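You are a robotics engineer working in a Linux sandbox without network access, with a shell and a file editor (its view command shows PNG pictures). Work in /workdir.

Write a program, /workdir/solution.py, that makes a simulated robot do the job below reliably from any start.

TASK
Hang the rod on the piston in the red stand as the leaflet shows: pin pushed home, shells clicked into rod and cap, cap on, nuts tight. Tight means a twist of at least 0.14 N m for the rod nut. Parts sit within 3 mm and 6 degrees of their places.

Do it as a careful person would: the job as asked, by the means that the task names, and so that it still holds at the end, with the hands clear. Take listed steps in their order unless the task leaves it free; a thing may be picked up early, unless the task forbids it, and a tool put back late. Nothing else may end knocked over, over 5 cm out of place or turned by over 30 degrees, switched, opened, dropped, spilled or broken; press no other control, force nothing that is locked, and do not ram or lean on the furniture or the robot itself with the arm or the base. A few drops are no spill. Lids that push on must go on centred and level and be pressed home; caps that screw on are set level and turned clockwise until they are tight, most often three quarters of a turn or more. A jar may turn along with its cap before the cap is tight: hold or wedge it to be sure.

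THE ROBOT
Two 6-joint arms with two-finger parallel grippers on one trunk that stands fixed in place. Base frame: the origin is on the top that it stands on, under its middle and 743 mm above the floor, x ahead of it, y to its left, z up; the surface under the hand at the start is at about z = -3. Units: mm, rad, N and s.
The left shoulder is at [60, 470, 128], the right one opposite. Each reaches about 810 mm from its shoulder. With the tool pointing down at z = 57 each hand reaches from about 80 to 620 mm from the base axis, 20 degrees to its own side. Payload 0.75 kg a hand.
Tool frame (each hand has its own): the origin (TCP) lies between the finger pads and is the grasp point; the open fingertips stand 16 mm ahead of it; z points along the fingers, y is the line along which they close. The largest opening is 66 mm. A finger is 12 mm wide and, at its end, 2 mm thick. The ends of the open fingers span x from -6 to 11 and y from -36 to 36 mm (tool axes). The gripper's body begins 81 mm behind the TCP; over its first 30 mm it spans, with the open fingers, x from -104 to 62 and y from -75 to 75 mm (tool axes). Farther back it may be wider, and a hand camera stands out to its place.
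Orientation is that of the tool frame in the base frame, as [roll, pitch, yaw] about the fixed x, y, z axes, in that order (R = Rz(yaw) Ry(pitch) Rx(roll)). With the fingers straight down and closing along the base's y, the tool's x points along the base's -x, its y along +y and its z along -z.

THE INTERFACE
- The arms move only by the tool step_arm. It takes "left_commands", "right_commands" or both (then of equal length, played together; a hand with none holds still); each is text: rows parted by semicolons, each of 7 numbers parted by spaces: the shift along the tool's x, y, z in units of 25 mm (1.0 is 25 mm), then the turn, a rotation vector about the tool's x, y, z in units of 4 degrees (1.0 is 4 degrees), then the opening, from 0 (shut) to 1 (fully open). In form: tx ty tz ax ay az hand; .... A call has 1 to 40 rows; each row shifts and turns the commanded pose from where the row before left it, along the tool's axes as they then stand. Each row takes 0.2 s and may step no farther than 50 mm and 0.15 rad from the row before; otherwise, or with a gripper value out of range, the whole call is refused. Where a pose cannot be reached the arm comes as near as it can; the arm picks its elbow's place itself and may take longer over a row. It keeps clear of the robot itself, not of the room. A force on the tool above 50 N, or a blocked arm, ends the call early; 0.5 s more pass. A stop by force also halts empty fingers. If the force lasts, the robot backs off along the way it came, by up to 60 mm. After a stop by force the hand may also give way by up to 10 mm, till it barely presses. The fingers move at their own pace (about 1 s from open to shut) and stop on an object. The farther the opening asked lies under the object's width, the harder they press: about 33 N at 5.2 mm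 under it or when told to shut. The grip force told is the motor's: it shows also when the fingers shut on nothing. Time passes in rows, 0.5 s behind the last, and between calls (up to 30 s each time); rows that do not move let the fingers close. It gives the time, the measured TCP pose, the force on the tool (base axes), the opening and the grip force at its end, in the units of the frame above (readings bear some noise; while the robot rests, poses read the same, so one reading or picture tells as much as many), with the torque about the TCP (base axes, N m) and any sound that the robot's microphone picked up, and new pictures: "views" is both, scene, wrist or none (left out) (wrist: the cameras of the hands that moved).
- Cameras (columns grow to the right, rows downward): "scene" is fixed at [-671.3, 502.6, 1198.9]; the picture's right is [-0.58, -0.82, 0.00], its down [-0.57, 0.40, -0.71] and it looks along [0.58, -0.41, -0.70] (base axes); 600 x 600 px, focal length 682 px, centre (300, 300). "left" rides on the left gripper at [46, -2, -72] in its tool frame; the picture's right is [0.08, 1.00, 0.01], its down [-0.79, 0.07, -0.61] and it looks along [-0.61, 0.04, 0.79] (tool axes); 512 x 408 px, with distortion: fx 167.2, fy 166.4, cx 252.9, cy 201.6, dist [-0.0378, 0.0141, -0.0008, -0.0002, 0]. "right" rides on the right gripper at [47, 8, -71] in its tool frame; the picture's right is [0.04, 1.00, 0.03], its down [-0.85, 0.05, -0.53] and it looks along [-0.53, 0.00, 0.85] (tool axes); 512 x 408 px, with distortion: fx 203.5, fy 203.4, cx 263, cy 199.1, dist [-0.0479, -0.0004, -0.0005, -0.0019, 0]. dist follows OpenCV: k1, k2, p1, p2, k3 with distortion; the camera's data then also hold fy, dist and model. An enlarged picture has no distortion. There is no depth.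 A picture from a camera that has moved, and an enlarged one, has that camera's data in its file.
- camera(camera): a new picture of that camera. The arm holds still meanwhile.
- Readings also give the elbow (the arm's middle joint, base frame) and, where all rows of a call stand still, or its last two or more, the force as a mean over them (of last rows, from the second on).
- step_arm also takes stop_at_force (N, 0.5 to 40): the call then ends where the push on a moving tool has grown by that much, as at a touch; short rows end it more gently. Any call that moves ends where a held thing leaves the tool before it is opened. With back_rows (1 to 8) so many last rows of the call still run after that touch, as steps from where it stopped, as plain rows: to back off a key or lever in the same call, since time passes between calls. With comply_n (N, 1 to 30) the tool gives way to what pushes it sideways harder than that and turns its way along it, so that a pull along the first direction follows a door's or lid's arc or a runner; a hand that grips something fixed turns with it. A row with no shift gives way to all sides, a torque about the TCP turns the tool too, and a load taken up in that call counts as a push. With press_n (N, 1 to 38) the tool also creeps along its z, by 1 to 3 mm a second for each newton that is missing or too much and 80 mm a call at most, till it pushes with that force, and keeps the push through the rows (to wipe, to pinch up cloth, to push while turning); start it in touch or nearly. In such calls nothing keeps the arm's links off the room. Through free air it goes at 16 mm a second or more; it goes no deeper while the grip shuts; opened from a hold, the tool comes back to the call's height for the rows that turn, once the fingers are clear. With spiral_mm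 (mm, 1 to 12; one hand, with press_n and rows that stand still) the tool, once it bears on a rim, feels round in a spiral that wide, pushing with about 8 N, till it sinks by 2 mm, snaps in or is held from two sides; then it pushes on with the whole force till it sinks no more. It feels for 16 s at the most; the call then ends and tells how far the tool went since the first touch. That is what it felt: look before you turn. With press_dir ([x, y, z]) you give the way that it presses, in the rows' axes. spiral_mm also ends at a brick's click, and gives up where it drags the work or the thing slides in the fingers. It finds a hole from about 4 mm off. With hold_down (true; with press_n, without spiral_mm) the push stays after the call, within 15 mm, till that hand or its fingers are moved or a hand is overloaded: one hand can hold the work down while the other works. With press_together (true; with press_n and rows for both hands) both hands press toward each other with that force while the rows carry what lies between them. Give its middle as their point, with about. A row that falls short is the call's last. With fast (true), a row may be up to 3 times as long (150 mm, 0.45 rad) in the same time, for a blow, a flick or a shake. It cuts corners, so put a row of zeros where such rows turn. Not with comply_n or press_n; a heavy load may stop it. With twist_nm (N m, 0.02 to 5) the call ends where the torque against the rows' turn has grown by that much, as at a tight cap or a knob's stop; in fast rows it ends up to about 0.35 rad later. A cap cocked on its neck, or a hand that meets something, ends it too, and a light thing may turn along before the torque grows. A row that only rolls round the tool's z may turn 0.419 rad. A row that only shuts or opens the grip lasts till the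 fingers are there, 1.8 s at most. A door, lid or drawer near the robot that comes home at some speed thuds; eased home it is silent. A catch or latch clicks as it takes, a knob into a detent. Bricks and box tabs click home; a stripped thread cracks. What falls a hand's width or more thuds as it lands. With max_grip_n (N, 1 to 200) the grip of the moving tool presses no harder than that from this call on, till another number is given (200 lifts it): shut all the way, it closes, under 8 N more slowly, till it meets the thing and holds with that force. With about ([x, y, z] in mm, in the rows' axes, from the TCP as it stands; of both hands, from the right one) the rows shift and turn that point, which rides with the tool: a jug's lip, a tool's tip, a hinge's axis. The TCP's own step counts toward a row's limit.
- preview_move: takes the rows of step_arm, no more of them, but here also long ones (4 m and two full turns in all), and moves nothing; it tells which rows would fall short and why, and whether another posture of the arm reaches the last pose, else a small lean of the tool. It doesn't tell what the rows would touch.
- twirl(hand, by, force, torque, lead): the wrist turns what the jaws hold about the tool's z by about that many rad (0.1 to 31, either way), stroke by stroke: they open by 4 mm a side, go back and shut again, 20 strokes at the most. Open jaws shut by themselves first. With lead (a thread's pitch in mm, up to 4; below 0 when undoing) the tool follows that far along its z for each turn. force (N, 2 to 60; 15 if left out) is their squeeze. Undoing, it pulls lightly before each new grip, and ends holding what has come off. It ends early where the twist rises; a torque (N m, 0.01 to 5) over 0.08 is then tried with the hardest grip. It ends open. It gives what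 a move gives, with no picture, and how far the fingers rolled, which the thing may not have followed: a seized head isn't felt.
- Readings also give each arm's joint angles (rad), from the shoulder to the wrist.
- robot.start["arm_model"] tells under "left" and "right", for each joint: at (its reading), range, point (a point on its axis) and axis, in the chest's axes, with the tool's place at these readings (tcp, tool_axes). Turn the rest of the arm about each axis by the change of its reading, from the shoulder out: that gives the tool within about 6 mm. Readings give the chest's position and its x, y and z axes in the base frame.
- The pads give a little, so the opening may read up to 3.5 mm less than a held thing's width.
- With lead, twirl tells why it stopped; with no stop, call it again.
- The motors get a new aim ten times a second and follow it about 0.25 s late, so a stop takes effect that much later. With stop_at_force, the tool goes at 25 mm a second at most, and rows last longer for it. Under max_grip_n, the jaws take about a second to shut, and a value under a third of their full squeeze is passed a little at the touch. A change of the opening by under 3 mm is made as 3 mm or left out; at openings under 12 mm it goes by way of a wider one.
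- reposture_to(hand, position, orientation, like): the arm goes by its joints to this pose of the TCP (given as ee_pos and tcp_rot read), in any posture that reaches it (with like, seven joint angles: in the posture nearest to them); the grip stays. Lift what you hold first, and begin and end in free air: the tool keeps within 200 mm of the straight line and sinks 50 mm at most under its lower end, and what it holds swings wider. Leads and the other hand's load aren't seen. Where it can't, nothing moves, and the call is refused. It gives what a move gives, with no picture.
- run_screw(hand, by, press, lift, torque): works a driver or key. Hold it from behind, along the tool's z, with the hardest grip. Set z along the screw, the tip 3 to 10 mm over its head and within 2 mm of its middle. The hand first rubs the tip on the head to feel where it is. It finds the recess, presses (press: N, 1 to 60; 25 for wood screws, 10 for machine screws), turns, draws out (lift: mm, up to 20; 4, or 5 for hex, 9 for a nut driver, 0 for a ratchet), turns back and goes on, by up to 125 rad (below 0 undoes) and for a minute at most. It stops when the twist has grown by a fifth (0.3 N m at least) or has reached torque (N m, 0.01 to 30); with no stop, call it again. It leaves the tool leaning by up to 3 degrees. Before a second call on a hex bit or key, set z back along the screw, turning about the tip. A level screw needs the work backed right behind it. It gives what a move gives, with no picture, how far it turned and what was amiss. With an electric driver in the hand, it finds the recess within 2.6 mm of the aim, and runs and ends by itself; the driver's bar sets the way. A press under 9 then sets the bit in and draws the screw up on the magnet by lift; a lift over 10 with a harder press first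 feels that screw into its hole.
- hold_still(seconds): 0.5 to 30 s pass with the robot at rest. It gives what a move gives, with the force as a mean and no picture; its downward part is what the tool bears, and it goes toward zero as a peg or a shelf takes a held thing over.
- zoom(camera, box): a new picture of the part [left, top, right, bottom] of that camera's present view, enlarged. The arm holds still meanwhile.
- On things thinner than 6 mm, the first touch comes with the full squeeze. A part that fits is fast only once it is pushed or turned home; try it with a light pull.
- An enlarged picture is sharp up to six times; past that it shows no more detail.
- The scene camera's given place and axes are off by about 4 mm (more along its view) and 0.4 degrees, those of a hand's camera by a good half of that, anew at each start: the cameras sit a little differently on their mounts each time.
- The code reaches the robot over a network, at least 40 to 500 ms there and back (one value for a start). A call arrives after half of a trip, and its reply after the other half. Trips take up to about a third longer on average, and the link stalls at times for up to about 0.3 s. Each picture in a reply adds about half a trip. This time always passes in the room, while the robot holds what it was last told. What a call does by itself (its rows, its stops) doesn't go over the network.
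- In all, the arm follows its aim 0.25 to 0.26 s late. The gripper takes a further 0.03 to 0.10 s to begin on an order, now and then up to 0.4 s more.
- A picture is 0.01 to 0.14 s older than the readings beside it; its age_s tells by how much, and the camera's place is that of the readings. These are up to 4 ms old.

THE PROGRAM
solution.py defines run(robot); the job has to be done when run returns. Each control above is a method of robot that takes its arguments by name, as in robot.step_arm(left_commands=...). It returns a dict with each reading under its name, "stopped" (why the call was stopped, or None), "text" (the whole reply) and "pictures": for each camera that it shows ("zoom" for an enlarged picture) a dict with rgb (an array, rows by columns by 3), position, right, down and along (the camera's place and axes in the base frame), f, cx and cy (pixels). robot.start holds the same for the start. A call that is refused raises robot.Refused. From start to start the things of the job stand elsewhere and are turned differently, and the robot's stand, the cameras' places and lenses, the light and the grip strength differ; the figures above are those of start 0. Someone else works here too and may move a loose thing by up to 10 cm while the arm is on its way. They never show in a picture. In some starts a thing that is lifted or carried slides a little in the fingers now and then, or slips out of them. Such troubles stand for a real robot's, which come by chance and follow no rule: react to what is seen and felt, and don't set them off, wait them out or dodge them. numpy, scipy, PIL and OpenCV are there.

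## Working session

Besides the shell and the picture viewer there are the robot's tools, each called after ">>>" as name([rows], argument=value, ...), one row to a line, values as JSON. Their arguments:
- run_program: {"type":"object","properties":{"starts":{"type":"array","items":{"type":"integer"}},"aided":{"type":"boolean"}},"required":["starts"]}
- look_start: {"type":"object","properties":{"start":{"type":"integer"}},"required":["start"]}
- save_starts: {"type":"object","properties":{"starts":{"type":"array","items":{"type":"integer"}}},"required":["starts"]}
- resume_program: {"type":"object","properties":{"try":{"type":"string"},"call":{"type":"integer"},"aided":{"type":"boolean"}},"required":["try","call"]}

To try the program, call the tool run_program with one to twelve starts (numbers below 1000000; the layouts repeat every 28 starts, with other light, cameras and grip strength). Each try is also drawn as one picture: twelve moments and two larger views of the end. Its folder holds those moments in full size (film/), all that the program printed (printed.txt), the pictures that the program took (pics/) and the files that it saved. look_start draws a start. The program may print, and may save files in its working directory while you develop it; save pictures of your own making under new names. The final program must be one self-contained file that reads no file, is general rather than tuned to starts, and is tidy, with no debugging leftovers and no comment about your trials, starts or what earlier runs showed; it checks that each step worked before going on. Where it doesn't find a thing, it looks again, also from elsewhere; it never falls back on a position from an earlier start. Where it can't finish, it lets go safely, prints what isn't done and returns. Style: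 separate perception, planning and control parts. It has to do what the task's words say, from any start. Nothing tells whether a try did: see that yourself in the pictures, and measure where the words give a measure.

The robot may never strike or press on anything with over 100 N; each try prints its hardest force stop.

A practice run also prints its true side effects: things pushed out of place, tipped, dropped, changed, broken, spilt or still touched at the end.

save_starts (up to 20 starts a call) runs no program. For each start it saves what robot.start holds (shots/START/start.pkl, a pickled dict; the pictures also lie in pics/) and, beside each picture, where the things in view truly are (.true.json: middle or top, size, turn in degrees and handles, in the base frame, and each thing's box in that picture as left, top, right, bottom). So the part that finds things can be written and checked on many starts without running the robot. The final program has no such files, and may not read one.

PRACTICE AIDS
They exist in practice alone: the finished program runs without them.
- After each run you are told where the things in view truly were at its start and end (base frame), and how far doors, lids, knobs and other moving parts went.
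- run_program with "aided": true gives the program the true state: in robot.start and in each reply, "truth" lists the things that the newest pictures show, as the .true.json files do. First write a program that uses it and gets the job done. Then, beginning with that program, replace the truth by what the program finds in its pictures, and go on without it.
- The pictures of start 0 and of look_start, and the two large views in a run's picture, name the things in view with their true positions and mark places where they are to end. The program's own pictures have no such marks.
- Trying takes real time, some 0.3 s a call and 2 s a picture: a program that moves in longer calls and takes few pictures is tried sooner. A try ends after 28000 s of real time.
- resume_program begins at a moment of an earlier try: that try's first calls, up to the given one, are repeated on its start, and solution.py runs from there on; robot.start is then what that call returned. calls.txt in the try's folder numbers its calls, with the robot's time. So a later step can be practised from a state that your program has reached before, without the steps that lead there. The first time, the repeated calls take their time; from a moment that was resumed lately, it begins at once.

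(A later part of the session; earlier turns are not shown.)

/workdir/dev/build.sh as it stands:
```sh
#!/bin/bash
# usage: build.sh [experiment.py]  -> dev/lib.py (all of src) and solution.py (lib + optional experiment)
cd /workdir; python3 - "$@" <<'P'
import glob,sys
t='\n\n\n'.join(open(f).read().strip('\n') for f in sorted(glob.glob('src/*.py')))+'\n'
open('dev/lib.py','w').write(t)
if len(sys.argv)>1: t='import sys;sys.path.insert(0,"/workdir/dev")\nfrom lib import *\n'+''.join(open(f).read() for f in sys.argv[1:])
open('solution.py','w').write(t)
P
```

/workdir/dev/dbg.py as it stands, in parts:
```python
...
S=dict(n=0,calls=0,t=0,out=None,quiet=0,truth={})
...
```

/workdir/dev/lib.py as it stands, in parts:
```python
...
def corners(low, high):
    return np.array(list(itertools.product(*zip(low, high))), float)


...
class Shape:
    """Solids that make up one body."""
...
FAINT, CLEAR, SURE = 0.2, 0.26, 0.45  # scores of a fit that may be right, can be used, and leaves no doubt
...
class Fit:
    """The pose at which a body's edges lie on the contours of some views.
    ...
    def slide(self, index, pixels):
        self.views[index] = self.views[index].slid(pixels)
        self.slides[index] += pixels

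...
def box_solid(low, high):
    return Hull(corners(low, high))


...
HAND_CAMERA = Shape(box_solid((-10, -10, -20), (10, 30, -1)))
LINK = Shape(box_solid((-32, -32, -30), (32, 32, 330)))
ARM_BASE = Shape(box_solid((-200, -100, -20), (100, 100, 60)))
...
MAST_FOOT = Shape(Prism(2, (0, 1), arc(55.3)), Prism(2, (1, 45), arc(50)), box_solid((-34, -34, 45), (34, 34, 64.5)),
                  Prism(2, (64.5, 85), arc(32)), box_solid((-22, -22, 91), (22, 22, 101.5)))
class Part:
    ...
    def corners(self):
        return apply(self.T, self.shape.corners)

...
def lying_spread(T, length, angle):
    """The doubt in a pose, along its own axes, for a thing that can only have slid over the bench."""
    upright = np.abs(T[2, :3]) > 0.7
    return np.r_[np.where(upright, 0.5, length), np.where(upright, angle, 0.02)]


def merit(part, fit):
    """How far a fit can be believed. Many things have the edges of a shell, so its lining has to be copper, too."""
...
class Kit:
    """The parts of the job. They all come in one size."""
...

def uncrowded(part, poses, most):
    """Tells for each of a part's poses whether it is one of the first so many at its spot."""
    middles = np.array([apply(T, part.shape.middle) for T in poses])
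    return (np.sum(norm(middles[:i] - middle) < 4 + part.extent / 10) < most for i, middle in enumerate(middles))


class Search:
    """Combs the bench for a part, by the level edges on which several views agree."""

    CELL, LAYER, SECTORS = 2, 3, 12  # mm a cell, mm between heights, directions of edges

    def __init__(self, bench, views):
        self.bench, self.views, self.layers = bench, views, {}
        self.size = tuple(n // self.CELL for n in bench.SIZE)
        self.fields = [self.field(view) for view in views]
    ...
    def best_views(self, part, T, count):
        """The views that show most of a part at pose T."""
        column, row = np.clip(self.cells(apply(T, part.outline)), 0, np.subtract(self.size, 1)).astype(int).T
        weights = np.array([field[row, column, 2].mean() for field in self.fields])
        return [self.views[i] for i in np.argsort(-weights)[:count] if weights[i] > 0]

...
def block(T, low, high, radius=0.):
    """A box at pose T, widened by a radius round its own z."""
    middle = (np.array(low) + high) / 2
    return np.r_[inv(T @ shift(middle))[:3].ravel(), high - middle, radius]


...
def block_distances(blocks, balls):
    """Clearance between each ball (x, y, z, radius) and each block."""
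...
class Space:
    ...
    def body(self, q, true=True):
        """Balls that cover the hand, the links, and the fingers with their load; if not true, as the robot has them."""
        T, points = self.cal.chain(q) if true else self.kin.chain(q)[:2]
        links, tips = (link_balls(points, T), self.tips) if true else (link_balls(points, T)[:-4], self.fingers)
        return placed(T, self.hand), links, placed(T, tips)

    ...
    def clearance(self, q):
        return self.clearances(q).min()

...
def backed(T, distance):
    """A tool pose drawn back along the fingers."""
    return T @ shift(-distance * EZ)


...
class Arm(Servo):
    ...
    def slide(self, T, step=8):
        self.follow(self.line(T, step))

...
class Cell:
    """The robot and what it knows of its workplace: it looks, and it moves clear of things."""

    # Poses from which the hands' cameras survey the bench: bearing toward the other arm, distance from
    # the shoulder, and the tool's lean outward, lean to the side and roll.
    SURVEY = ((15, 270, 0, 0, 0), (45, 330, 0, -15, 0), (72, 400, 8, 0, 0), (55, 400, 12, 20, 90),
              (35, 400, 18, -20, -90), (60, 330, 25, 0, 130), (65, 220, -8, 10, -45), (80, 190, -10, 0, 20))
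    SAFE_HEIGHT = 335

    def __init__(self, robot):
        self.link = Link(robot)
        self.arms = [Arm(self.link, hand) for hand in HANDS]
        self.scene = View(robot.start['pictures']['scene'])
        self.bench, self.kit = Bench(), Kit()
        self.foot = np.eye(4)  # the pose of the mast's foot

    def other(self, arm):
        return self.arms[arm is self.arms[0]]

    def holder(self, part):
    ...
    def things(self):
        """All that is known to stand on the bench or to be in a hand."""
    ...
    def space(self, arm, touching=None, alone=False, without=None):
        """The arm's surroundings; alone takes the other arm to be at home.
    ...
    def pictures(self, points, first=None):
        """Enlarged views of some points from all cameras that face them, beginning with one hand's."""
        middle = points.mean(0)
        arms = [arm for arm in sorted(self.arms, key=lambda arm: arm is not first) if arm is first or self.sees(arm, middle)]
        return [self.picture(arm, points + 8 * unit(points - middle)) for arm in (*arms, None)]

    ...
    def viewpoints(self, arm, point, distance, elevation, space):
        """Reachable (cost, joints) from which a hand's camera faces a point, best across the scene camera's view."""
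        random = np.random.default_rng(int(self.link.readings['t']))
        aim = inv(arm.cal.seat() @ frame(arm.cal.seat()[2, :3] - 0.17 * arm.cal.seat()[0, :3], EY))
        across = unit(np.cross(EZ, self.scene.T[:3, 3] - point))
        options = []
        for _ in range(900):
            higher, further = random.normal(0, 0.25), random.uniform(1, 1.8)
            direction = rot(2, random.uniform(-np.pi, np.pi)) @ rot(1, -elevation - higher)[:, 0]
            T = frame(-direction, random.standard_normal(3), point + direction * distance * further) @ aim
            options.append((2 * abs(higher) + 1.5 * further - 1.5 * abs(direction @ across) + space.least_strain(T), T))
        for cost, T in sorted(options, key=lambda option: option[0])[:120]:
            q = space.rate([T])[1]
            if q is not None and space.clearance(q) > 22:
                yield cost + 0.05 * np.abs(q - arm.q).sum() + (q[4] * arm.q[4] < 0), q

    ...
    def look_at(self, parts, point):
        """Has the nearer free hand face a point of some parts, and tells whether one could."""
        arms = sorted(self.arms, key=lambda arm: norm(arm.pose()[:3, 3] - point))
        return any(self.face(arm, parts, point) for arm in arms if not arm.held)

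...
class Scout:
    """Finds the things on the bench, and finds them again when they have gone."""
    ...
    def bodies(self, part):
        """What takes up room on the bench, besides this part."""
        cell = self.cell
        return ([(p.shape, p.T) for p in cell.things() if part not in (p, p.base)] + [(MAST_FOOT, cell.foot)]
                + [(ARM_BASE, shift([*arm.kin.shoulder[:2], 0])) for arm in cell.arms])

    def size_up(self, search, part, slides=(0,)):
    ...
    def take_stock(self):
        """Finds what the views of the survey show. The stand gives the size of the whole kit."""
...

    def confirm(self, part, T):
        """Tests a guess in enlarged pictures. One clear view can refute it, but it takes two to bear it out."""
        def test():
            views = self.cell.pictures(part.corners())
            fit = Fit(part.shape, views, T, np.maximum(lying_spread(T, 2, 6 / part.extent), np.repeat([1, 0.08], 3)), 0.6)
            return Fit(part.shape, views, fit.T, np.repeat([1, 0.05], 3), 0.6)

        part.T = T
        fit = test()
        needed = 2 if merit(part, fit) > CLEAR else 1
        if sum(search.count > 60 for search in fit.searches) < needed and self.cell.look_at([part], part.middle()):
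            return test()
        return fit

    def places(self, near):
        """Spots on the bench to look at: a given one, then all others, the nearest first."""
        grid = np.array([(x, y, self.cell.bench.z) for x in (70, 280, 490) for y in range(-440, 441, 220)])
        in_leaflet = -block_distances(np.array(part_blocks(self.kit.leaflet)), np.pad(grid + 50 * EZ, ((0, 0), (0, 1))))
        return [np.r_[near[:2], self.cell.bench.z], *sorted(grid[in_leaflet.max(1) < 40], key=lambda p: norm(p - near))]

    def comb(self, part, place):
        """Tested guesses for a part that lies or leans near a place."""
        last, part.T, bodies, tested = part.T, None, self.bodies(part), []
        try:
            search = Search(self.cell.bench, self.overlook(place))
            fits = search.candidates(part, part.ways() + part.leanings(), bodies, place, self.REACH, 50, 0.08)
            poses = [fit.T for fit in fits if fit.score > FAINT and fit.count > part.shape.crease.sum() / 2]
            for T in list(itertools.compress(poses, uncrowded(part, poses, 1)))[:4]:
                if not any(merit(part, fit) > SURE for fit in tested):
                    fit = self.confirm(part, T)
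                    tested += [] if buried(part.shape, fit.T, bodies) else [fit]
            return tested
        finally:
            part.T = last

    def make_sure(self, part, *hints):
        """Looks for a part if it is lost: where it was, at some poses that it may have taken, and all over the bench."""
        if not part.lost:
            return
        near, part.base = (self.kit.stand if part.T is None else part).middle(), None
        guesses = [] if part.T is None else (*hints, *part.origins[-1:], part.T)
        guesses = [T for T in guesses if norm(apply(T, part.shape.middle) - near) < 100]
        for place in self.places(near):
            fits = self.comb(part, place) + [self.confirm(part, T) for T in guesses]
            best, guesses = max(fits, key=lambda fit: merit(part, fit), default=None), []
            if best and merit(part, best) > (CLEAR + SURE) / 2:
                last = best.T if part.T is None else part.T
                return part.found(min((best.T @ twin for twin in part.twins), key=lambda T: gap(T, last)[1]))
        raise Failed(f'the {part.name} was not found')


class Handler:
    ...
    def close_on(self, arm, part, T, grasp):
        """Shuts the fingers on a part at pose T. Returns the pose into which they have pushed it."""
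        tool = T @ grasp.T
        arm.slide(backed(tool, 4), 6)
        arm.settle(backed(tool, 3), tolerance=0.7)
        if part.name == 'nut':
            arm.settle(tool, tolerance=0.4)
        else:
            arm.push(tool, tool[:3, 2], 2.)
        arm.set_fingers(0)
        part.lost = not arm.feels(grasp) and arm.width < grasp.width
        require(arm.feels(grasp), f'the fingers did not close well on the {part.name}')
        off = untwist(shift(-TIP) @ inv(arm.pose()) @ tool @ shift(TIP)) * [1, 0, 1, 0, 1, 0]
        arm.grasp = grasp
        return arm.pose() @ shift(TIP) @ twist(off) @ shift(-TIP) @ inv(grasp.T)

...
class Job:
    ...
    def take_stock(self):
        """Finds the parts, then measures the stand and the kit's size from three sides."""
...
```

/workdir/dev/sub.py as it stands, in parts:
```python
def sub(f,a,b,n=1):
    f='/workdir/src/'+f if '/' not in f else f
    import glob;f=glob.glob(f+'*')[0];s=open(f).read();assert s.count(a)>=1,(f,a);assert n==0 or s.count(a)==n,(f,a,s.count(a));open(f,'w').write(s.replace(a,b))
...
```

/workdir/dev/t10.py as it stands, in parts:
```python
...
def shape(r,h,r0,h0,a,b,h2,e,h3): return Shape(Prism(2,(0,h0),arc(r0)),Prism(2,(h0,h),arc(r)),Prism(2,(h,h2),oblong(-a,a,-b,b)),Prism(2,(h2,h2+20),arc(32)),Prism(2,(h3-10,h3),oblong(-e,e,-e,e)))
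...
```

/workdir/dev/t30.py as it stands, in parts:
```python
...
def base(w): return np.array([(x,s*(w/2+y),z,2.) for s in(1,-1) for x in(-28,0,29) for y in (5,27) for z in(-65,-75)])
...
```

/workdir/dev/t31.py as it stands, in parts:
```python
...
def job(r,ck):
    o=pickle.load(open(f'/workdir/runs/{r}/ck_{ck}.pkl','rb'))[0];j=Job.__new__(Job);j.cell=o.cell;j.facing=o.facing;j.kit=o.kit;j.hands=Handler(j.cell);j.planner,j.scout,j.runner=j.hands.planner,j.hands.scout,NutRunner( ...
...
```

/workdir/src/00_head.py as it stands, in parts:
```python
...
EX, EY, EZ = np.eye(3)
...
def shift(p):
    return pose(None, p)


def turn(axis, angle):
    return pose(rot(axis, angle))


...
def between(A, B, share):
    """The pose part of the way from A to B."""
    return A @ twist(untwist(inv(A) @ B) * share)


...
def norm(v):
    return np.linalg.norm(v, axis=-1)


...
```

```bash
cd /workdir; cat src/36_job.py
```

```text
class Job:
    """The leaflet's steps."""

    TRIES = 9
    PIN_FORCE, SHELL_FORCE = 19, 43  # N at the most, in a steady push
    SHOVES = range(26, 41, 2)  # N, for a tight pin
    # How far a base may have moved since it was last seen: shifts and turns.
    PLAY = {'piston': (0.5, 0.5, 0.1, 0.003, 0.003, 0.02), 'rod': (0.3, 0.3, 0.2, 0.01, 0.01, 0.02),
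            'cap': (1.5, 1.5, 0.5, 0.01, 0.01, 0.03)}

    def __init__(self, robot):
        self.cell = Cell(robot)
        self.kit, self.hands = self.cell.kit, Handler(self.cell)
        self.planner, self.scout, self.runner = self.hands.planner, self.hands.scout, NutRunner(self.hands)
        self.facing = None  # the pose in which the piston is to stand

    def steps(self):
        """What has to come about, in order, and the call that does it."""
        kit = self.kit
        return [('bench mapped', self.cell.calibrate),
                ('parts found', self.take_stock),
                ("piston's bore within reach", self.turn_piston),
                ('rod in the piston', self.hang_rod),
                ('pin started', self.start_pin),
                ('pin pushed home', self.drive_pin),
                ('shell clicked into the rod', lambda: self.fit_shell(0, kit.rod, kit.big_end())),
                ('shell clicked into the cap', lambda: self.fit_shell(1, kit.cap, np.eye(4))),
                ('cap on', self.put_cap),
                ('first nut on', lambda: self.start_nut(0)),
                ('second nut on', lambda: self.start_nut(1)),
                *[(f'{which} nut {state}', lambda index=index: self.tighten_nut(index))
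                  for state in ('run down', 'tight') for index, which in enumerate(('first', 'second'))],
                ('rod set straight', self.straighten),
                ('pin checked', self.check_pin)]

    def attempt(self, step):
        """Carries out a step. After trouble the hands get clear, and it is begun anew."""
        self.cell.link.clicked = False
        for count in range(1, self.TRIES + 1):
            try:
                return step()
            except Exception as trouble:  # whatever it was, the hands have to get clear
                print(f'Trouble: {trouble}.')
                self.recover(put_away=count % 3 == 0)
        raise Failed('a step keeps failing')

    def recover(self, put_away):
        for arm in sorted(self.cell.arms, key=lambda arm: bool(arm.held)):
            arm.shunned.append(arm.goal)
            with contextlib.suppress(Failed):
                self.hands.get_clear(arm)
                if arm.held and (put_away or not arm.feels(arm.grasp)):
                    self.hands.put_away(arm)

    def withdraw(self):
        """Takes both hands well clear of the work."""
        for arm in self.cell.arms * 2:
            with contextlib.suppress(Failed):
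                self.cell.travel(arm, arm.home, None)

    def take_stock(self):
        """Finds the parts, then measures the stand and the kit's size from three sides."""
        cell, stand, views = self.cell, self.kit.stand, []
        self.scout.take_stock()
        for arm in cell.arms:
            if cell.face(arm, [stand], stand.middle(), 220, 0.8):
                views.append(cell.picture(arm, stand.corners()))
        views.append(cell.picture(None, stand.corners()))
        for doubt in (3, 0.5):
            fit = measure(stand, views, stand.T, doubt * np.array([1, 1, 0.5, 0.001, 0.001, 0.01, 0.005]), 0.5)
            stand.found(fit.T @ shift(stand.shape.middle * (1 - fit.size)))
            self.kit.piston.found(stand.T)
            self.kit.resize(self.kit.size * fit.size)
        self.scout.find_circlip()
        costs = [self.pin_cost(self.kit.piston.T @ twin) for twin in stand.twins]
        self.facing = self.kit.piston.T @ stand.twins[int(costs[0] > costs[1] + 10)]

    def present(self, part, goal, point):
        """Brings a part to where its way in begins, with the other hand looking on at a point.

        Returns the arm, and that way as seen from the part's base.
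        """
        move, base = self.hands.fetch(part, goal), goal.bases[0]
        self.cell.face(self.cell.other(move.arm), [part, base], point, avoid=move.path @ move.grasp.T)
        return move.arm, inv(base.T) @ move.path

    def measure_base(self, base, points, arm=None):
        """Takes views of some points of a base, and sets them right on it."""
        views = self.cell.pictures(apply(base.T, points), arm)
        if base is self.kit.piston:
            views = Fit(self.kit.stand.shape, views, self.kit.stand.T, np.repeat([0.1, 0.001], 3), 1.).views
        fit = measure(base, views, base.T, self.PLAY[base.name], 0.5 if base is self.kit.piston else 1., (0, 0, 0))
        base.found(fit.T)
        return fit.views

    def align(self, arm, base, points, doubt):
        """Measures how the held part stands to the base that it goes into."""
        part, views = arm.held, self.measure_base(base, points, arm)
        spread = doubt * np.repeat([1, min(part.extent / 2400, 0.025)], 3)
        arm.carry(part, measure(part, views, part.T, spread, 0.15, apply(inv(arm.hold), TIP)).T)

    def insert(self, arm, base, points, T, nose, stroke, force, short=5, guided=False):
        """Lines the held part up a stroke away from pose T in its base's frame, and pushes it there.

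        If it stays so many mm short, it has caught: it is drawn back and lined up anew, later a little to one side.
        """
        for spread in (0, 0, 0.4, 0.6):
            aside = spread * unit(np.cross(stroke, self.planner.random.standard_normal(3)))
            arm.hover(shift(-stroke) @ base.T @ T, nose, unit(stroke))
            self.align(arm, base, points, 0.7)
            arm.hover(shift(aside - stroke) @ base.T @ T, nose, unit(stroke))
            if arm.feed(shift(aside) @ base.T @ T, nose, unit(stroke), force, guided) < short:
                return
            arm.relax()
            arm.slide(arm.trail.pop(), 5)
        raise Failed(f'the {arm.held.name} catches on the {base.name}')

    def inspect(self, part, base, points, spread=(1, 1, 1, 0.03, 0.03, 0.03)):
        """Measures how a part that has been let go sits on its base. Until that has worked, it counts as lost."""
        part.found(part.T, base)
        part.lost = True
        self.cell.expose(part, apply(base.T, points).mean(0))
        views = self.measure_base(base, points)
        part.found(measure(part, views, base.T @ part.seat, spread, 0.15, (0, 0, 0)).T, base)

    def sits(self, part, T, length, angle):
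        """Whether a part is out of the hands and within so many mm and degrees of pose T."""
        self.cell.things()
        limits = np.r_[np.broadcast_to(length, 3), np.broadcast_to(angle, 3) * DEG]
        return not self.cell.holder(part) and bool(np.all(np.abs(part.offset(T)) < limits))

    def turn_piston(self):
        """Turns the piston in its stand, stroke by stroke, if the pin could not be brought in as it stood.

        Shutting the fingers turns it by some degrees, so it is measured anew in each grip.
        """
        piston, hands = self.kit.piston, self.hands

        def remaining():
            return untwist(inv(piston.T) @ self.facing)[5]

        self.scout.make_sure(piston)
        for _ in range(14):
            if abs(remaining()) < 2.5 * DEG:
                return
            plan = self.planner.swivel(piston, remaining() + 6 * DEG * np.sign(remaining()))
            require(plan, 'no hand can turn the piston')
            _, arm, grasp, path, _ = plan[0]
            hands.approach(piston, plan[0])
            hands.close_on(arm, piston, piston.T, grasp)
            piston.found(hands.sight(arm, piston, lying_spread(piston.T, 1, 0.1)))
            hold, angle = inv(piston.T) @ arm.pose(), min(remaining(), untwist(inv(path[0]) @ path[-1])[5], key=abs)
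            for step in np.linspace(0, angle, len(path))[1:]:
                arm.slide(piston.T @ turn(2, step) @ hold, 3)
            piston.found(self.facing @ turn(2, angle - remaining()))
            hands.let_go(arm, Planner.STANDOFF)
            piston.found(hands.sight(arm, piston, lying_spread(piston.T, 1, 0.05)))
            self.measure_base(piston, corners((-50, -50, 10), (50, 50, 70)), arm)
        raise Failed('the piston does not turn')

    def hang_rod(self):
        kit, k = self.kit, self.kit.size
        rod, piston, nose = kit.rod, kit.piston, np.zeros(3)
        whole, lower = corners((-40, -60, 25), (40, 60, 270)), corners((-35, -40, 25), (35, 40, 200))
        self.scout.make_sure(piston)
        self.scout.make_sure(rod, kit.bore())
        if not self.sits(rod, kit.bore(), 1.5, 4):
            goal = from_above(kit.bore(), 95 * k, [piston, kit.stand])
            arm, way = self.present(rod, goal, apply(kit.bore(), 50 * EZ))
            self.align(arm, piston, whole, 2)
            past_jaws = inv(piston.T) @ self.facing @ raised(way[-1], 35 * k)
            self.insert(arm, piston, whole, past_jaws, nose, -49 * k * EZ, 4)
            self.insert(arm, piston, lower, raised(way[-1], -2.5), nose, -34.5 * k * EZ, 8)
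            self.hands.let_go(arm, 90)
            self.inspect(rod, piston, lower)
        require(self.sits(rod, kit.bore(), 1.5, 4), "the rod's eye is not in line with the piston's bore")

    def pin_goal(self):
        """The pin's way until it has passed half the rod's eye."""
        kit = self.kit
        return Goal([kit.bore() @ shift((depth - BOSS_FACE - PIN_HALF) * kit.size * EX) for depth in (-4, 10, 30)],
                    [kit.piston, kit.stand, kit.rod])

    def pin_pushes(self):
        """The (cost, tool pose) in which the shut fingers' corner bears on the rim of the pin's end."""
        k = self.kit.size
        return [(abs(lean - 45) / 20 + abs(roll) / 100, self.kit.bore() @ shift(-PIN_HALF * k * EX) @ turn(0, roll * DEG)
                 @ frame(leaning(1, -lean), side * EY, -7 * k * EZ) @ shift(-TIP + 5 * side * EX))
                for roll in range(-75, 76, 15) for side in (1, -1) for lean in np.array([22, 30, 40, 50]) + 5 * side]

    def pin_cost(self, T):
        """How hard it would be to fit the pin if the piston had pose T."""
        kit = self.kit
        with self.cell.supposing(kit.piston, T), self.cell.supposing(kit.rod, kit.bore()):
            push = self.planner.poke(self.pin_pushes(), -36 * kit.size * T[:3, 0], 0, self.pin_goal().bases)
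            return self.planner.put_cost(kit.pin, self.pin_goal()) + total(push)

    def pin_is_started(self):
        return self.sits(self.kit.pin, self.kit.bore(), (52 * self.kit.size, 3, 3), 10)

    def pin_shortfall(self):
        """Measures how many mm the pin has yet to go."""
        pin, piston = self.kit.pin, self.kit.piston
        pin.found(self.kit.bore() @ shift(pin.offset(self.kit.bore())[0] * EX))
        tail = pin.offset(piston.T)[0] - PIN_HALF * pin.size
        self.inspect(pin, piston, corners((tail - 10, -35, 12), (0, 35, 70)), (2.5, 0.3, 0.3, 0.001, 0.01, 0.01))
        return -pin.offset(self.kit.bore())[0]

    def start_pin(self):
        kit = self.kit
        pin, piston, scene = kit.pin, kit.piston, corners((-100, -30, 17), (10, 30, 67))
        self.scout.make_sure(piston)
        self.scout.make_sure(pin, self.pin_goal().path[-1], kit.bore())
        if not self.pin_is_started():
            arm, way = self.present(pin, self.pin_goal(), apply(kit.bore(), -40 * EX))
            inward, nose = piston.T[:3, 0], PIN_HALF * kit.size * way[-1][0, :3]
            self.align(arm, piston, scene, 2)
            self.insert(arm, piston, scene, way[1], nose, 14 * kit.size * inward, 14, 7, True)
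            missing = arm.feed(piston.T @ way[2], nose, inward, self.PIN_FORCE, guided=True)
            for force in self.SHOVES:
                if missing > 12:
                    missing = arm.shove(piston.T @ way[2] @ inv(arm.hold), inward, force)
            self.hands.let_go(arm)
            self.pin_shortfall()
        require(self.pin_is_started(), 'the pin is not in the bore')

    def drive_pin(self):
        """Pushes the pin on until the circlip stops it."""
        self.start_pin()
        kit = self.kit
        pin, bore, inward = kit.pin, kit.bore(), kit.bore()[:3, 0]
        way = (pin.offset(bore)[0] - 4) * inward
        arm, start, end = self.hands.reach_for(self.pin_pushes(), way, 0, [pin, *self.pin_goal().bases])
        arm.slide(start, 5)
        arm.settle(start, loose=inward)
        arm.push(shift(-1.5 * inward) @ end, inward, self.PIN_FORCE)
        tight = arm.effort + 4 > self.PIN_FORCE
        missing = arm.push(shift(3 * inward) @ end, inward, min(arm.effort + 6, self.PIN_FORCE)) - 3
        for force in self.SHOVES:
            if tight:
                missing = arm.shove(end, inward, force)
                tight = missing > 2
        pin.found(shift(-max(missing, 0) * inward) @ bore)
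        arm.relax()
        arm.slide(backed(start, 15))
        require(self.pin_shortfall() < 1.5, 'the pin does not go home')

    def check_pin(self):
        kit = self.kit
        self.cell.look_at([kit.pin, kit.piston], apply(kit.bore(), -PIN_HALF * kit.size * EX))
        if kit.piston.lost or kit.pin.lost or self.pin_shortfall() > 1.5:
            self.drive_pin()

    def choose(self, parts, index, goals):
        """Of two like parts, gives each to the goal that it can reach more easily."""
        if index == 0 and not any(part.lost or part.base or self.cell.holder(part) for part in parts):
            parts[:] = min(itertools.permutations(parts), key=lambda order: sum(
                min(total(self.planner.delivery(*pair)), 2 * Planner.FAIR) for pair in zip(order, goals)))
        self.scout.make_sure(parts[index], goals[index].path[-1])
        return parts[index]

    def shell_goals(self):
        kit = self.kit
        return [from_above(kit.rod.T @ kit.big_end(), 62, [kit.rod]), from_above(kit.cap.T, 40, [kit.cap])]

    def shell_cost(self):
        """How hard it is to set a shell into the cap where that lies."""
        return self.planner.put_cost(self.kit.shells[1], self.shell_goals()[1]) if self.kit.cap.T[2, 2] > 0.95 else np.inf

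    def fit_shell(self, index, base, seat):
        kit, link = self.kit, self.cell.link
        scene = apply(seat, corners((-15, -40, -35), (15, 40, 33)))
        for part in (kit.rod, kit.cap):
            self.scout.make_sure(part)
        if base is kit.cap and not self.cell.holder(kit.shells[1]):
            self.hands.arrange(base, self.shell_cost)
        shell = self.choose(kit.shells, index, self.shell_goals())

        def sits(length, angle):
            return self.sits(shell, base.T @ seat, *((2.5, 7) if link.clicked else (length, angle)))

        if not sits((10, 4, 6), (50, 20, 20)):
            self.lay_shell(shell, self.shell_goals()[index], scene)
        shell.found(shell.T, base)
        for remedy, limits in ((self.centre_shell, ((1.8, 4, 6), (50, 6, 6))), (self.level_shell, (6, (4, 9, 9)))):
            if not sits(*limits):
                remedy(shell, base.T @ seat)
                self.inspect(shell, base, scene, (1, 1, 1, 0.08, 0.03, 0.03))
        require(sits((1.8, 2, 3), 6), f'the shell lies askew in the {base.name}')
        if not link.clicked:
            self.press_shell(shell, base.T @ seat)
            self.inspect(shell, base, scene, (0.5, 0.5, 0.5, 0.02, 0.005, 0.005))
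        require(sits((2.5, 2.5, 0.4), 6), f'the shell has not clicked into the {base.name}')

    def lay_shell(self, shell, goal, scene):
        """Lowers a shell as far as the fingertips can go, and lets it sink into its seat."""
        base, radius = goal.bases[0], SHELL_RADIUS * shell.size
        arm, way = self.present(shell, goal, goal.path[-1][:3, 3])
        self.cell.link.clicked = False
        self.align(arm, base, np.vstack([scene, way[0][:3, 3]]), 2)
        _, y, z = apply(inv(arm.hold), TIP + np.outer(np.linspace(-5, 5, 11), EX)).T
        height = max(np.max(-z - np.sqrt(np.maximum(radius ** 2 - y ** 2, 0))), 0) + 0.5
        self.insert(arm, base, scene, raised(way[-1], height), -radius * EZ, (height - 20) * EZ, 3, 3)
        self.hands.let_go(arm, 60)
        shell.found(base.T @ way[-1])
        self.inspect(shell, base, scene, (1, 1, 1, 0.08, 0.03, 0.03))

    def centre_shell(self, shell, T):
        """Brings a shell between the faces of its seat, which has pose T, by shutting the fingers on those."""
        poses = [(abs(lean) / 10, T @ frame(leaning(0, lean), side * EX, -26 * shell.size * EZ) @ shift(-TIP))
                 for side in (1, -1) for lean in (0, 20, -20)]
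        arm, _, end = self.hands.reach_for(poses, 40 * EZ, 50, [shell.base])
        arm.slide(end, 5)
        arm.settle(end)
        arm.set_fingers(18 * shell.size)
        arm.set_fingers(35)
        arm.slide(backed(arm.pose(), 60))
        shell.found(T @ turn(0, shell.offset(T)[3]))

    def level_shell(self, shell, T):
        """Pushes a shell's raised end down until it is flush with its seat, which has pose T."""
        roll = shell.offset(T)[3]
        flush = np.sign(roll) * (10.9 * np.cos(roll) + 11.4) * shell.size * EY
        poses = [(abs(lean) / 5, T @ frame(leaning(1, lean), side * EX, flush) @ shift(-TIP))
                 for side in (1, -1) for lean in (0, 8, -8)]
        arm, _, end = self.hands.reach_for(poses, 35 * EZ, 13 * shell.size, [shell.base])
        above = raised(end, 4 + 22 * abs(np.sin(roll)))
        arm.slide(above, 5)
        arm.settle(above)
        arm.push(end, -EZ, 6)
        arm.relax()
        arm.slide(raised(arm.pose(), 45))
        shell.found(T)

    def press_shell(self, shell, T):
        poses = [(abs(lean) / 10, T @ frame(leaning(0, lean), side * EX, leaning(0, lean) * 20.1 * shell.size) @ shift(-TIP))
                 for side in (1, -1) for lean in (0, 10, -10)]
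        arm, _, end = self.hands.reach_for(poses, 30 * EZ, 6, [shell.base])
        arm.slide(raised(end, 5), 5)
        arm.settle(raised(end, 5))
        arm.push(raised(end, -4), -EZ, self.SHELL_FORCE, guided=True,
                 done=lambda: self.cell.link.clicked or arm.force > self.SHELL_FORCE)
        arm.relax()
        arm.slide(backed(arm.pose(), 60))

    def put_cap(self):
        kit = self.kit
        cap, rod, nose = kit.cap, kit.rod, np.zeros(3)
        seat, studs = kit.big_end() @ turn(0, np.pi), (STUD_TOP - ROD_LENGTH) * kit.size
        scene = apply(kit.big_end(), corners((-15, -42, -25), (15, 42, 70)))
        self.scout.make_sure(rod)
        self.scout.make_sure(cap, rod.T @ seat)
        if not self.sits(cap, rod.T @ seat, 1.5, 4):
            arm, way = self.present(cap, from_above(rod.T @ seat, studs + 10, [rod]), apply(rod.T @ seat, -studs * EZ))
            self.align(arm, rod, scene, 2)
            self.insert(arm, rod, scene, raised(way[-1], -2.5), nose, -(studs + 4.5) * EZ, 10)
            self.hands.let_go(arm, 50)
            self.inspect(cap, rod, scene)
        require(self.sits(cap, rod.T @ seat, 1.5, 4), 'the cap does not sit on the rod')
        cap.found(cap.T, rod)

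    def nut_goal(self, side):
        """A nut's way onto its stud, with as much of a first turn as a hand can give it there."""
        kit = self.kit
        top = kit.rod.T @ kit.stud(side)
        goals = [Goal([raised(top, 10), *(screwed(top, angle) for angle in np.linspace(0, spin, 4))], [kit.rod, kit.cap])
                 for spin in (2.1, 0.5)]
        return goals[int(self.planner.put_cost(kit.nuts[0], goals[0]) > Planner.FAIR)]

    def start_nut(self, index):
        """Sets a nut on its stud and gives it the first turn."""
        kit, rod, nose = self.kit, self.kit.rod, np.zeros(3)
        self.scout.make_sure(rod)
        goals, thread = [self.nut_goal(side) for side in (-1, 1)], kit.stud(2 * index - 1, STUD_TOP - 5)
        nut = self.choose(kit.nuts, index, goals)
        if not self.sits(nut, rod.T @ thread, (3, 3, 7), (15, 15, 180)):
            arm, way = self.present(nut, goals[index], goals[index].path[1][:3, 3])
            scene = apply(way[1], corners((-25, -25, -43), (25, 25, 24)))
            self.align(arm, rod, scene, 2)
            self.insert(arm, rod, scene, raised(way[1], -5), nose, -7 * EZ, 6, 6)
            self.align(arm, rod, scene, 0.7)
            self.cell.things()
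            require(norm(nut.offset(rod.T @ way[1])[:2]) < 1.1, 'the nut does not go onto its stud')
            self.runner.stroke(arm, nut, arm.pose() @ arm.hold, STUD_TOP - ROD_LENGTH - LUG_HEIGHT)
            self.runner.look(arm, nut)
        require(self.sits(nut, rod.T @ thread, (3, 3, 7), (15, 15, 180)), 'the nut is not on its stud')
        nut.found(nut.T, rod)

    def tighten_nut(self, index):
        self.start_nut(index)
        self.runner.tighten(self.kit.nuts[index])

    def straighten(self):
        """Turns the rod and the piston back, as tightening the nuts has turned them in the stand."""
        rod, piston = self.kit.rod, self.kit.piston
        upright = self.facing @ shift(BORE_HEIGHT * rod.size * EZ)
        for part in (piston, rod):
            self.scout.make_sure(part)
        if not self.sits(rod, upright, 3, (4, 4, 2.5)):
            grasps = all_round(rod, fitting_grasps(rod))
            arm, _, end = self.hands.reach_for([(grasp.cost, rod.T @ grasp.T) for grasp in grasps], 75 * EZ, 52, [rod])
            rod.found(self.hands.close_on(arm, rod, rod.T, grasps[0]._replace(T=inv(rod.T) @ end)))
            hold, angle = inv(arm.pose()) @ rod.T, rod.offset(upright)[5]
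            T = upright @ turn(2, -angle - np.sign(angle) * DEG) @ inv(upright) @ arm.pose()
            arm.slide(T, 3)
            arm.settle(T)
            rod.found(arm.pose() @ hold)
            self.hands.let_go(arm, 90)
            self.inspect(rod, piston, corners((-35, -40, 25), (35, 40, 200)))
        require(self.sits(rod, upright, 3, 4), 'the rod does not stand straight')


def run(robot):
    job = Job(robot)
    steps = job.steps()
    try:
        while steps:
            job.attempt(steps[0][1])
            steps.pop(0)
    except Failed as trouble:
        job.recover(put_away=True)
        print(f"Gave up, as {trouble}. Not done: {', '.join(name for name, _ in steps)}.")
    job.withdraw()
```

```bash
cd /workdir; for r in 058_start236 058_start261 058_start253; do grep -E " test nut sc" runs/$r/out.txt | awk 'NR%2==0' | sed -E 's/.*sc ([0-9.]+) (\[[0-9, ]*\]).*/\1 \2/' | awk '$1>=0.33' | sort -r | tr '\n' ';'; echo; echo; done; echo; for d in runs/05[78]*; do grep -B12 REFOUND $d/out.txt | grep -E " test [a-z]+ sc" | awk 'NR%2==0' | sed -E 's/.*test ([a-z]+) sc ([0-9.]+) (\[[0-9, ]*\]).*/\1 \2 \3/' | awk '$2>=0.36' ; done | sort | tr '\n' ';' | cut -c1-3000
```

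```text
0.65 [15];0.63 [98];0.51 [133];0.49 [134];0.49 [134];0.48 [134];0.47 [135];0.47 [135];0.47 [134];0.46 [137];0.46 [135];0.46 [134];0.45 [40];0.45 [135];0.45 [135];0.44 [16];0.42 [29];0.38 [73, 9];0.38 [118, 109];0.38 [109];0.36 [127];0.34 [124];0.34 [123, 128];0.34 [122, 124];0.33 [51, 108];0.33 [132, 123];

0.57 [137];0.52 [146];0.52 [104];0.51 [170];0.49 [146];0.49 [136];0.48 [133];0.47 [137];0.46 [124];0.46 [122];0.46 [115];0.45 [54, 122];0.45 [134];0.45 [134];0.44 [95];0.44 [17];0.44 [146];0.44 [139];0.44 [137];0.44 [136];0.43 [135];0.43 [134];0.43 [134];0.43 [134];0.43 [124];0.42 [164];0.42 [134];0.42 [132];0.41 [134];0.39 [134];0.39 [134];0.39 [131];0.39 [124, 9];0.39 [123];0.38 [134];0.38 [118, 112];0.37 [99];0.37 [132];0.37 [122];0.36 [133];0.36 [131];0.35 [135, 124];0.35 [123];0.35 [122];0.34 [134];0.34 [133];0.34 [131];0.34 [128, 113];0.34 [125];0.34 [123, 123];0.34 [121, 124];0.34 [120, 123];0.33 [134, 120];0.33 [123, 122];0.33 [120, 123];0.33 [120, 122];

0.50 [123];0.50 [122];0.48 [136];0.48 [125, 9];0.45 [136];0.45 [134, 14];0.37 [120, 123];0.35 [132, 123];0.35 [125, 122];0.35 [123, 132, 111];0.35 [122, 124, 122];0.33 [133, 111];0.33 [132, 83];0.33 [118];


cap 0.48 [382, 212];cap 0.55 [389, 384];cap 0.56 [390, 376];cap 0.58 [413, 350];cap 0.59 [413, 402];cap 0.63 [387, 56];nut 0.36 [127];nut 0.37 [120, 123];nut 0.37 [129];nut 0.37 [132];nut 0.38 [109];nut 0.38 [118, 112];nut 0.38 [119];nut 0.38 [122];nut 0.39 [115, 116];nut 0.39 [123];nut 0.39 [124, 9];nut 0.39 [134];nut 0.41 [134];nut 0.42 [132];nut 0.43 [124];nut 0.43 [134];nut 0.43 [134];nut 0.44 [137];nut 0.45 [115, 123];nut 0.45 [134];nut 0.45 [134];nut 0.45 [135];nut 0.46 [134];nut 0.46 [135];nut 0.46 [137];nut 0.47 [134];nut 0.47 [135];nut 0.48 [134];nut 0.48 [23, 106];nut 0.49 [122];nut 0.49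 [134];nut 0.49 [134];nut 0.49 [136];nut 0.50 [116];nut 0.50 [125, 140];nut 0.51 [125, 139];nut 0.52 [104];nut 0.56 [115];nut 0.57 [137];pin 0.41 [100];pin 0.49 [213, 223];pin 0.49 [213, 89];pin 0.55 [210, 225];pin 0.55 [211, 212, 175];pin 0.57 [99, 80];pin 0.58 [99, 77];pin 0.59 [145, 207, 215];pin 0.59 [208, 123];pin 0.63 [207, 215];rod 0.47 [324];rod 0.50 [385, 398, 205];rod 0.51 [383, 405, 212];rod 0.52 [391, 333];rod 0.52 [395, 332];rod 0.52 [415, 415];rod 0.54 [301, 390];rod 0.55 [312, 401];rod 0.55 [321, 397, 401];rod 0.55 [375, 401];rod 0.55 [410, 375];rod 0.56 [310, 399];rod 0.56 [319, 397, 399];rod 0.56 [320, 401];rod 0.56 [352];rod 0.56 [392, 399];rod 0.57 [278, 401];rod 0.57 [309, 399];rod 0.57 [413, 253];rod 0.58 [373, 297];rod 0.58 [393, 381];rod 0.58 [393, 381];rod 0.58 [401, 348];rod 0.59 [245, 399];rod 0.59 [246, 399];rod 0.61 [354, 369];shell 0.40 [53, 212];shell 0.59 [164, 44];shell 0.60 [156];shell 0.60 [158, 196, 197];shell 0.61 [202, 190];shell 0.61 [210, 212];shell 0.62 [210, 212];shell 0.63 [99, 210];shell 0.64 [191, 193];shell 0.64 [212, 204];shell 0.71 [212, 194];shell 0.73 [200, 197];shell 0.74 [174];shell 0.77 [191, 47];shell 0.78 [195];shell 0.79 [192, 199];shell 0.80 [198];
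```

```bash
cd /workdir/dev; cat > /tmp/p.py <<'E'
from sub import *
sub('13','LINK = Shape(box_solid((-32, -32, -30), (32, 32, 330)))','LINK = Shape(box_solid((-35, -35, -72), (35, 35, 330)))')
sub('33','''        """What takes up room on the bench, besides this part."""
        cell = self.cell
        return ([(p.shape, p.T) for p in cell.things() if part not in (p, p.base)] + [(MAST_FOOT, cell.foot)]
                + [(ARM_BASE, shift([*arm.kin.shoulder[:2], 0])) for arm in cell.arms])
''','''        """What takes up room on the bench, besides this part. A fixed thing may reach under an arm's base."""
        cell = self.cell
        return ([(p.shape, p.T) for p in cell.things() if part not in (p, p.base)] + [(MAST_FOOT, cell.foot)]
                + [(ARM_BASE, shift([*arm.kin.shoulder[:2], 0])) for arm in cell.arms if part not in self.kit.fixed])
''')
between('33','    def confirm(self','    def places(self','''    def confirm(self, part, poses, others=()):
        """Tests guesses at one spot, each also end over end, in enlarged pictures. Returns the best fit.

        One clear view can refute a guess, but it takes two to bear it out, or else some other views as well.
        """
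        def refit(views, T):
            return Fit(part.shape, views, T, np.repeat([1, 0.05], 3), 0.6)

        def test():
            views, fits = self.cell.pictures(part.corners()), []
            for T, angle in itertools.product(poses, (0, np.pi)):
                T = T @ shift(part.shape.middle) @ turn(0, angle) @ shift(-part.shape.middle)
                spread = np.maximum(lying_spread(T, 2, 6 / part.extent), np.repeat([1, 0.08], 3))
                fits.append(refit(views, Fit(part.shape, views, T, spread, 0.6).T))
            return max(fits, key=lambda fit: merit(part, fit))

        def clear(fit):
            return sum(search.count > 60 for search in fit.searches)

        part.T = poses[0]
        best = test()
        if clear(best) < (2 if merit(part, best) > CLEAR else 1) and self.cell.look_at([part], part.middle()):
            best = test()
        return refit([*best.views, *others], best.T) if others and clear(best) < 2 else best

''')
sub('33','''            for T in list(itertools.compress(poses, uncrowded(part, poses, 1)))[:4]:
                if not any(merit(part, fit) > SURE for fit in tested):
                    fit = self.confirm(part, T)
''','''            for T in list(itertools.compress(poses, uncrowded(part, poses, 1)))[:4]:
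                if not any(merit(part, fit) > SURE for fit in tested):
                    fit = self.confirm(part, [U for U in poses if same_spot(part, T, U)], search.best_views(part, T, 3))
''')
sub('33','[self.confirm(part, T) for T in guesses]','[self.confirm(part, [T]) for T in guesses]')
between('14','def uncrowded','class Search','''def same_spot(part, T, poses):
    """Whether a part would lie at the same spot in pose T as in one or more other poses."""
    return norm((np.asarray(poses) - T) @ [*part.shape.middle, 1]) < 4 + part.extent / 10


def uncrowded(part, poses, most):
    """Tells for each of a part's poses whether it is one of the first so many at its spot."""
    poses = np.array(poses)
    return (np.sum(same_spot(part, T, poses[:i])) < most for i, T in enumerate(poses))


''')
sub('32','''            if q is not None and space.clearance(q) > 22:
''','''            if q is not None and space.clearance(q) > 22 and block_distances(self.UNKNOWN, np.vstack(space.body(q))).min() > 0:
''')
sub('32','''    SAFE_HEIGHT = 335
''','''    SAFE_HEIGHT = 335
    # The room behind, beyond and beside the surveyed bench, where anything may stand.
    UNKNOWN = np.array([block(shift(middle), (-1000, -1000, 0), (1000, 1000, 280))
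                        for middle in (-1100 * EX, 1610 * EX, -1640 * EY, 1640 * EY)])
''')
sub('34','arm.slide(backed(tool, 4), 6)','arm.slide(backed(tool, 4), 4)')
E
PYTHONPATH=.:$PYTHONPATH python3 /tmp/p.py; cat sub.py | head -30; grep -n "^def norm" -A4 ../src/00_head.py; cd ..; dev/build.sh dev/e11.py; cd dev;  cat > /tmp/a.py <<'E'
from t31 import *
import glob,os
for r in sys.argv[1:]:
    j=job(r,0);S['cell']=j.cell;t=time.time()
    for v in j.cell.bench.views: v.blockers=[(LINK if len(s.edges) and abs(s.high[2]-330)<1 else s,T) for s,T in v.blockers]
    f=Search.candidates;o=[]
    def c(s,part,rests,bodies,*a,**k):
        out=f(s,part,rests,bodies,*a,**k);o.append('%s %.2f/%.2f'%(part.name[:4],merit(part,out[0]),max(merit(part,x) for x in out[1:]))+(str(out[0].T[:2,3].round()) if part.name in('tray','cradle') else ''))
        return out
    Search.candidates=c
    j.cell.kit=j.kit=Kit();Scout(j.cell).take_stock()
    Search.candidates=f;print(r,*o[2:],flush=True)
E
PYTHONPATH=.:$PYTHONPATH python3 /tmp/a.py 058_start261 058_start245 048_start121
```

```text
def sub(f,a,b,n=1):
    f='/workdir/src/'+f if '/' not in f else f
    import glob;f=glob.glob(f+'*')[0];s=open(f).read();assert s.count(a)>=1,(f,a);assert n==0 or s.count(a)==n,(f,a,s.count(a));open(f,'w').write(s.replace(a,b))
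def between(f,a,b,new):
    import glob;f=glob.glob('/workdir/src/'+f+'*')[0];s=open(f).read();i=s.index(a);j=s.index(b,i) if b else len(s);open(f,'w').write(s[:i]+new+s[j:])
89:def norm(v):
90-    return np.linalg.norm(v, axis=-1)
91-
92-
93-def unit(v):
058_start261 rod 0.44/0.17 crad 0.45/0.24[  84. -251.] tray 0.36/0.23[ 196. -207.] pin  0.39/0.24 cap 0.51/0.16 shel 0.54/0.48 shel 0.47/0.48 nut 0.36/0.29 nut 0.29/0.21
058_start245 rod 0.33/0.15 crad 0.42/0.26[ 108. -306.] tray 0.40/0.24[ 215. -248.] pin  0.42/0.16 cap 0.47/0.19 shel 0.37/0.16 shel 0.16/0.12 nut 0.30/0.33 nut 0.33/0.23
048_start121 rod 0.39/0.16 crad 0.44/0.28[  84. -251.] tray 0.41/0.27[ 196. -207.] pin  0.37/0.22 cap 0.46/0.17 shel 0.48/0.41 shel 0.41/0.44 nut 0.35/0.43 nut 0.43/0.26
```

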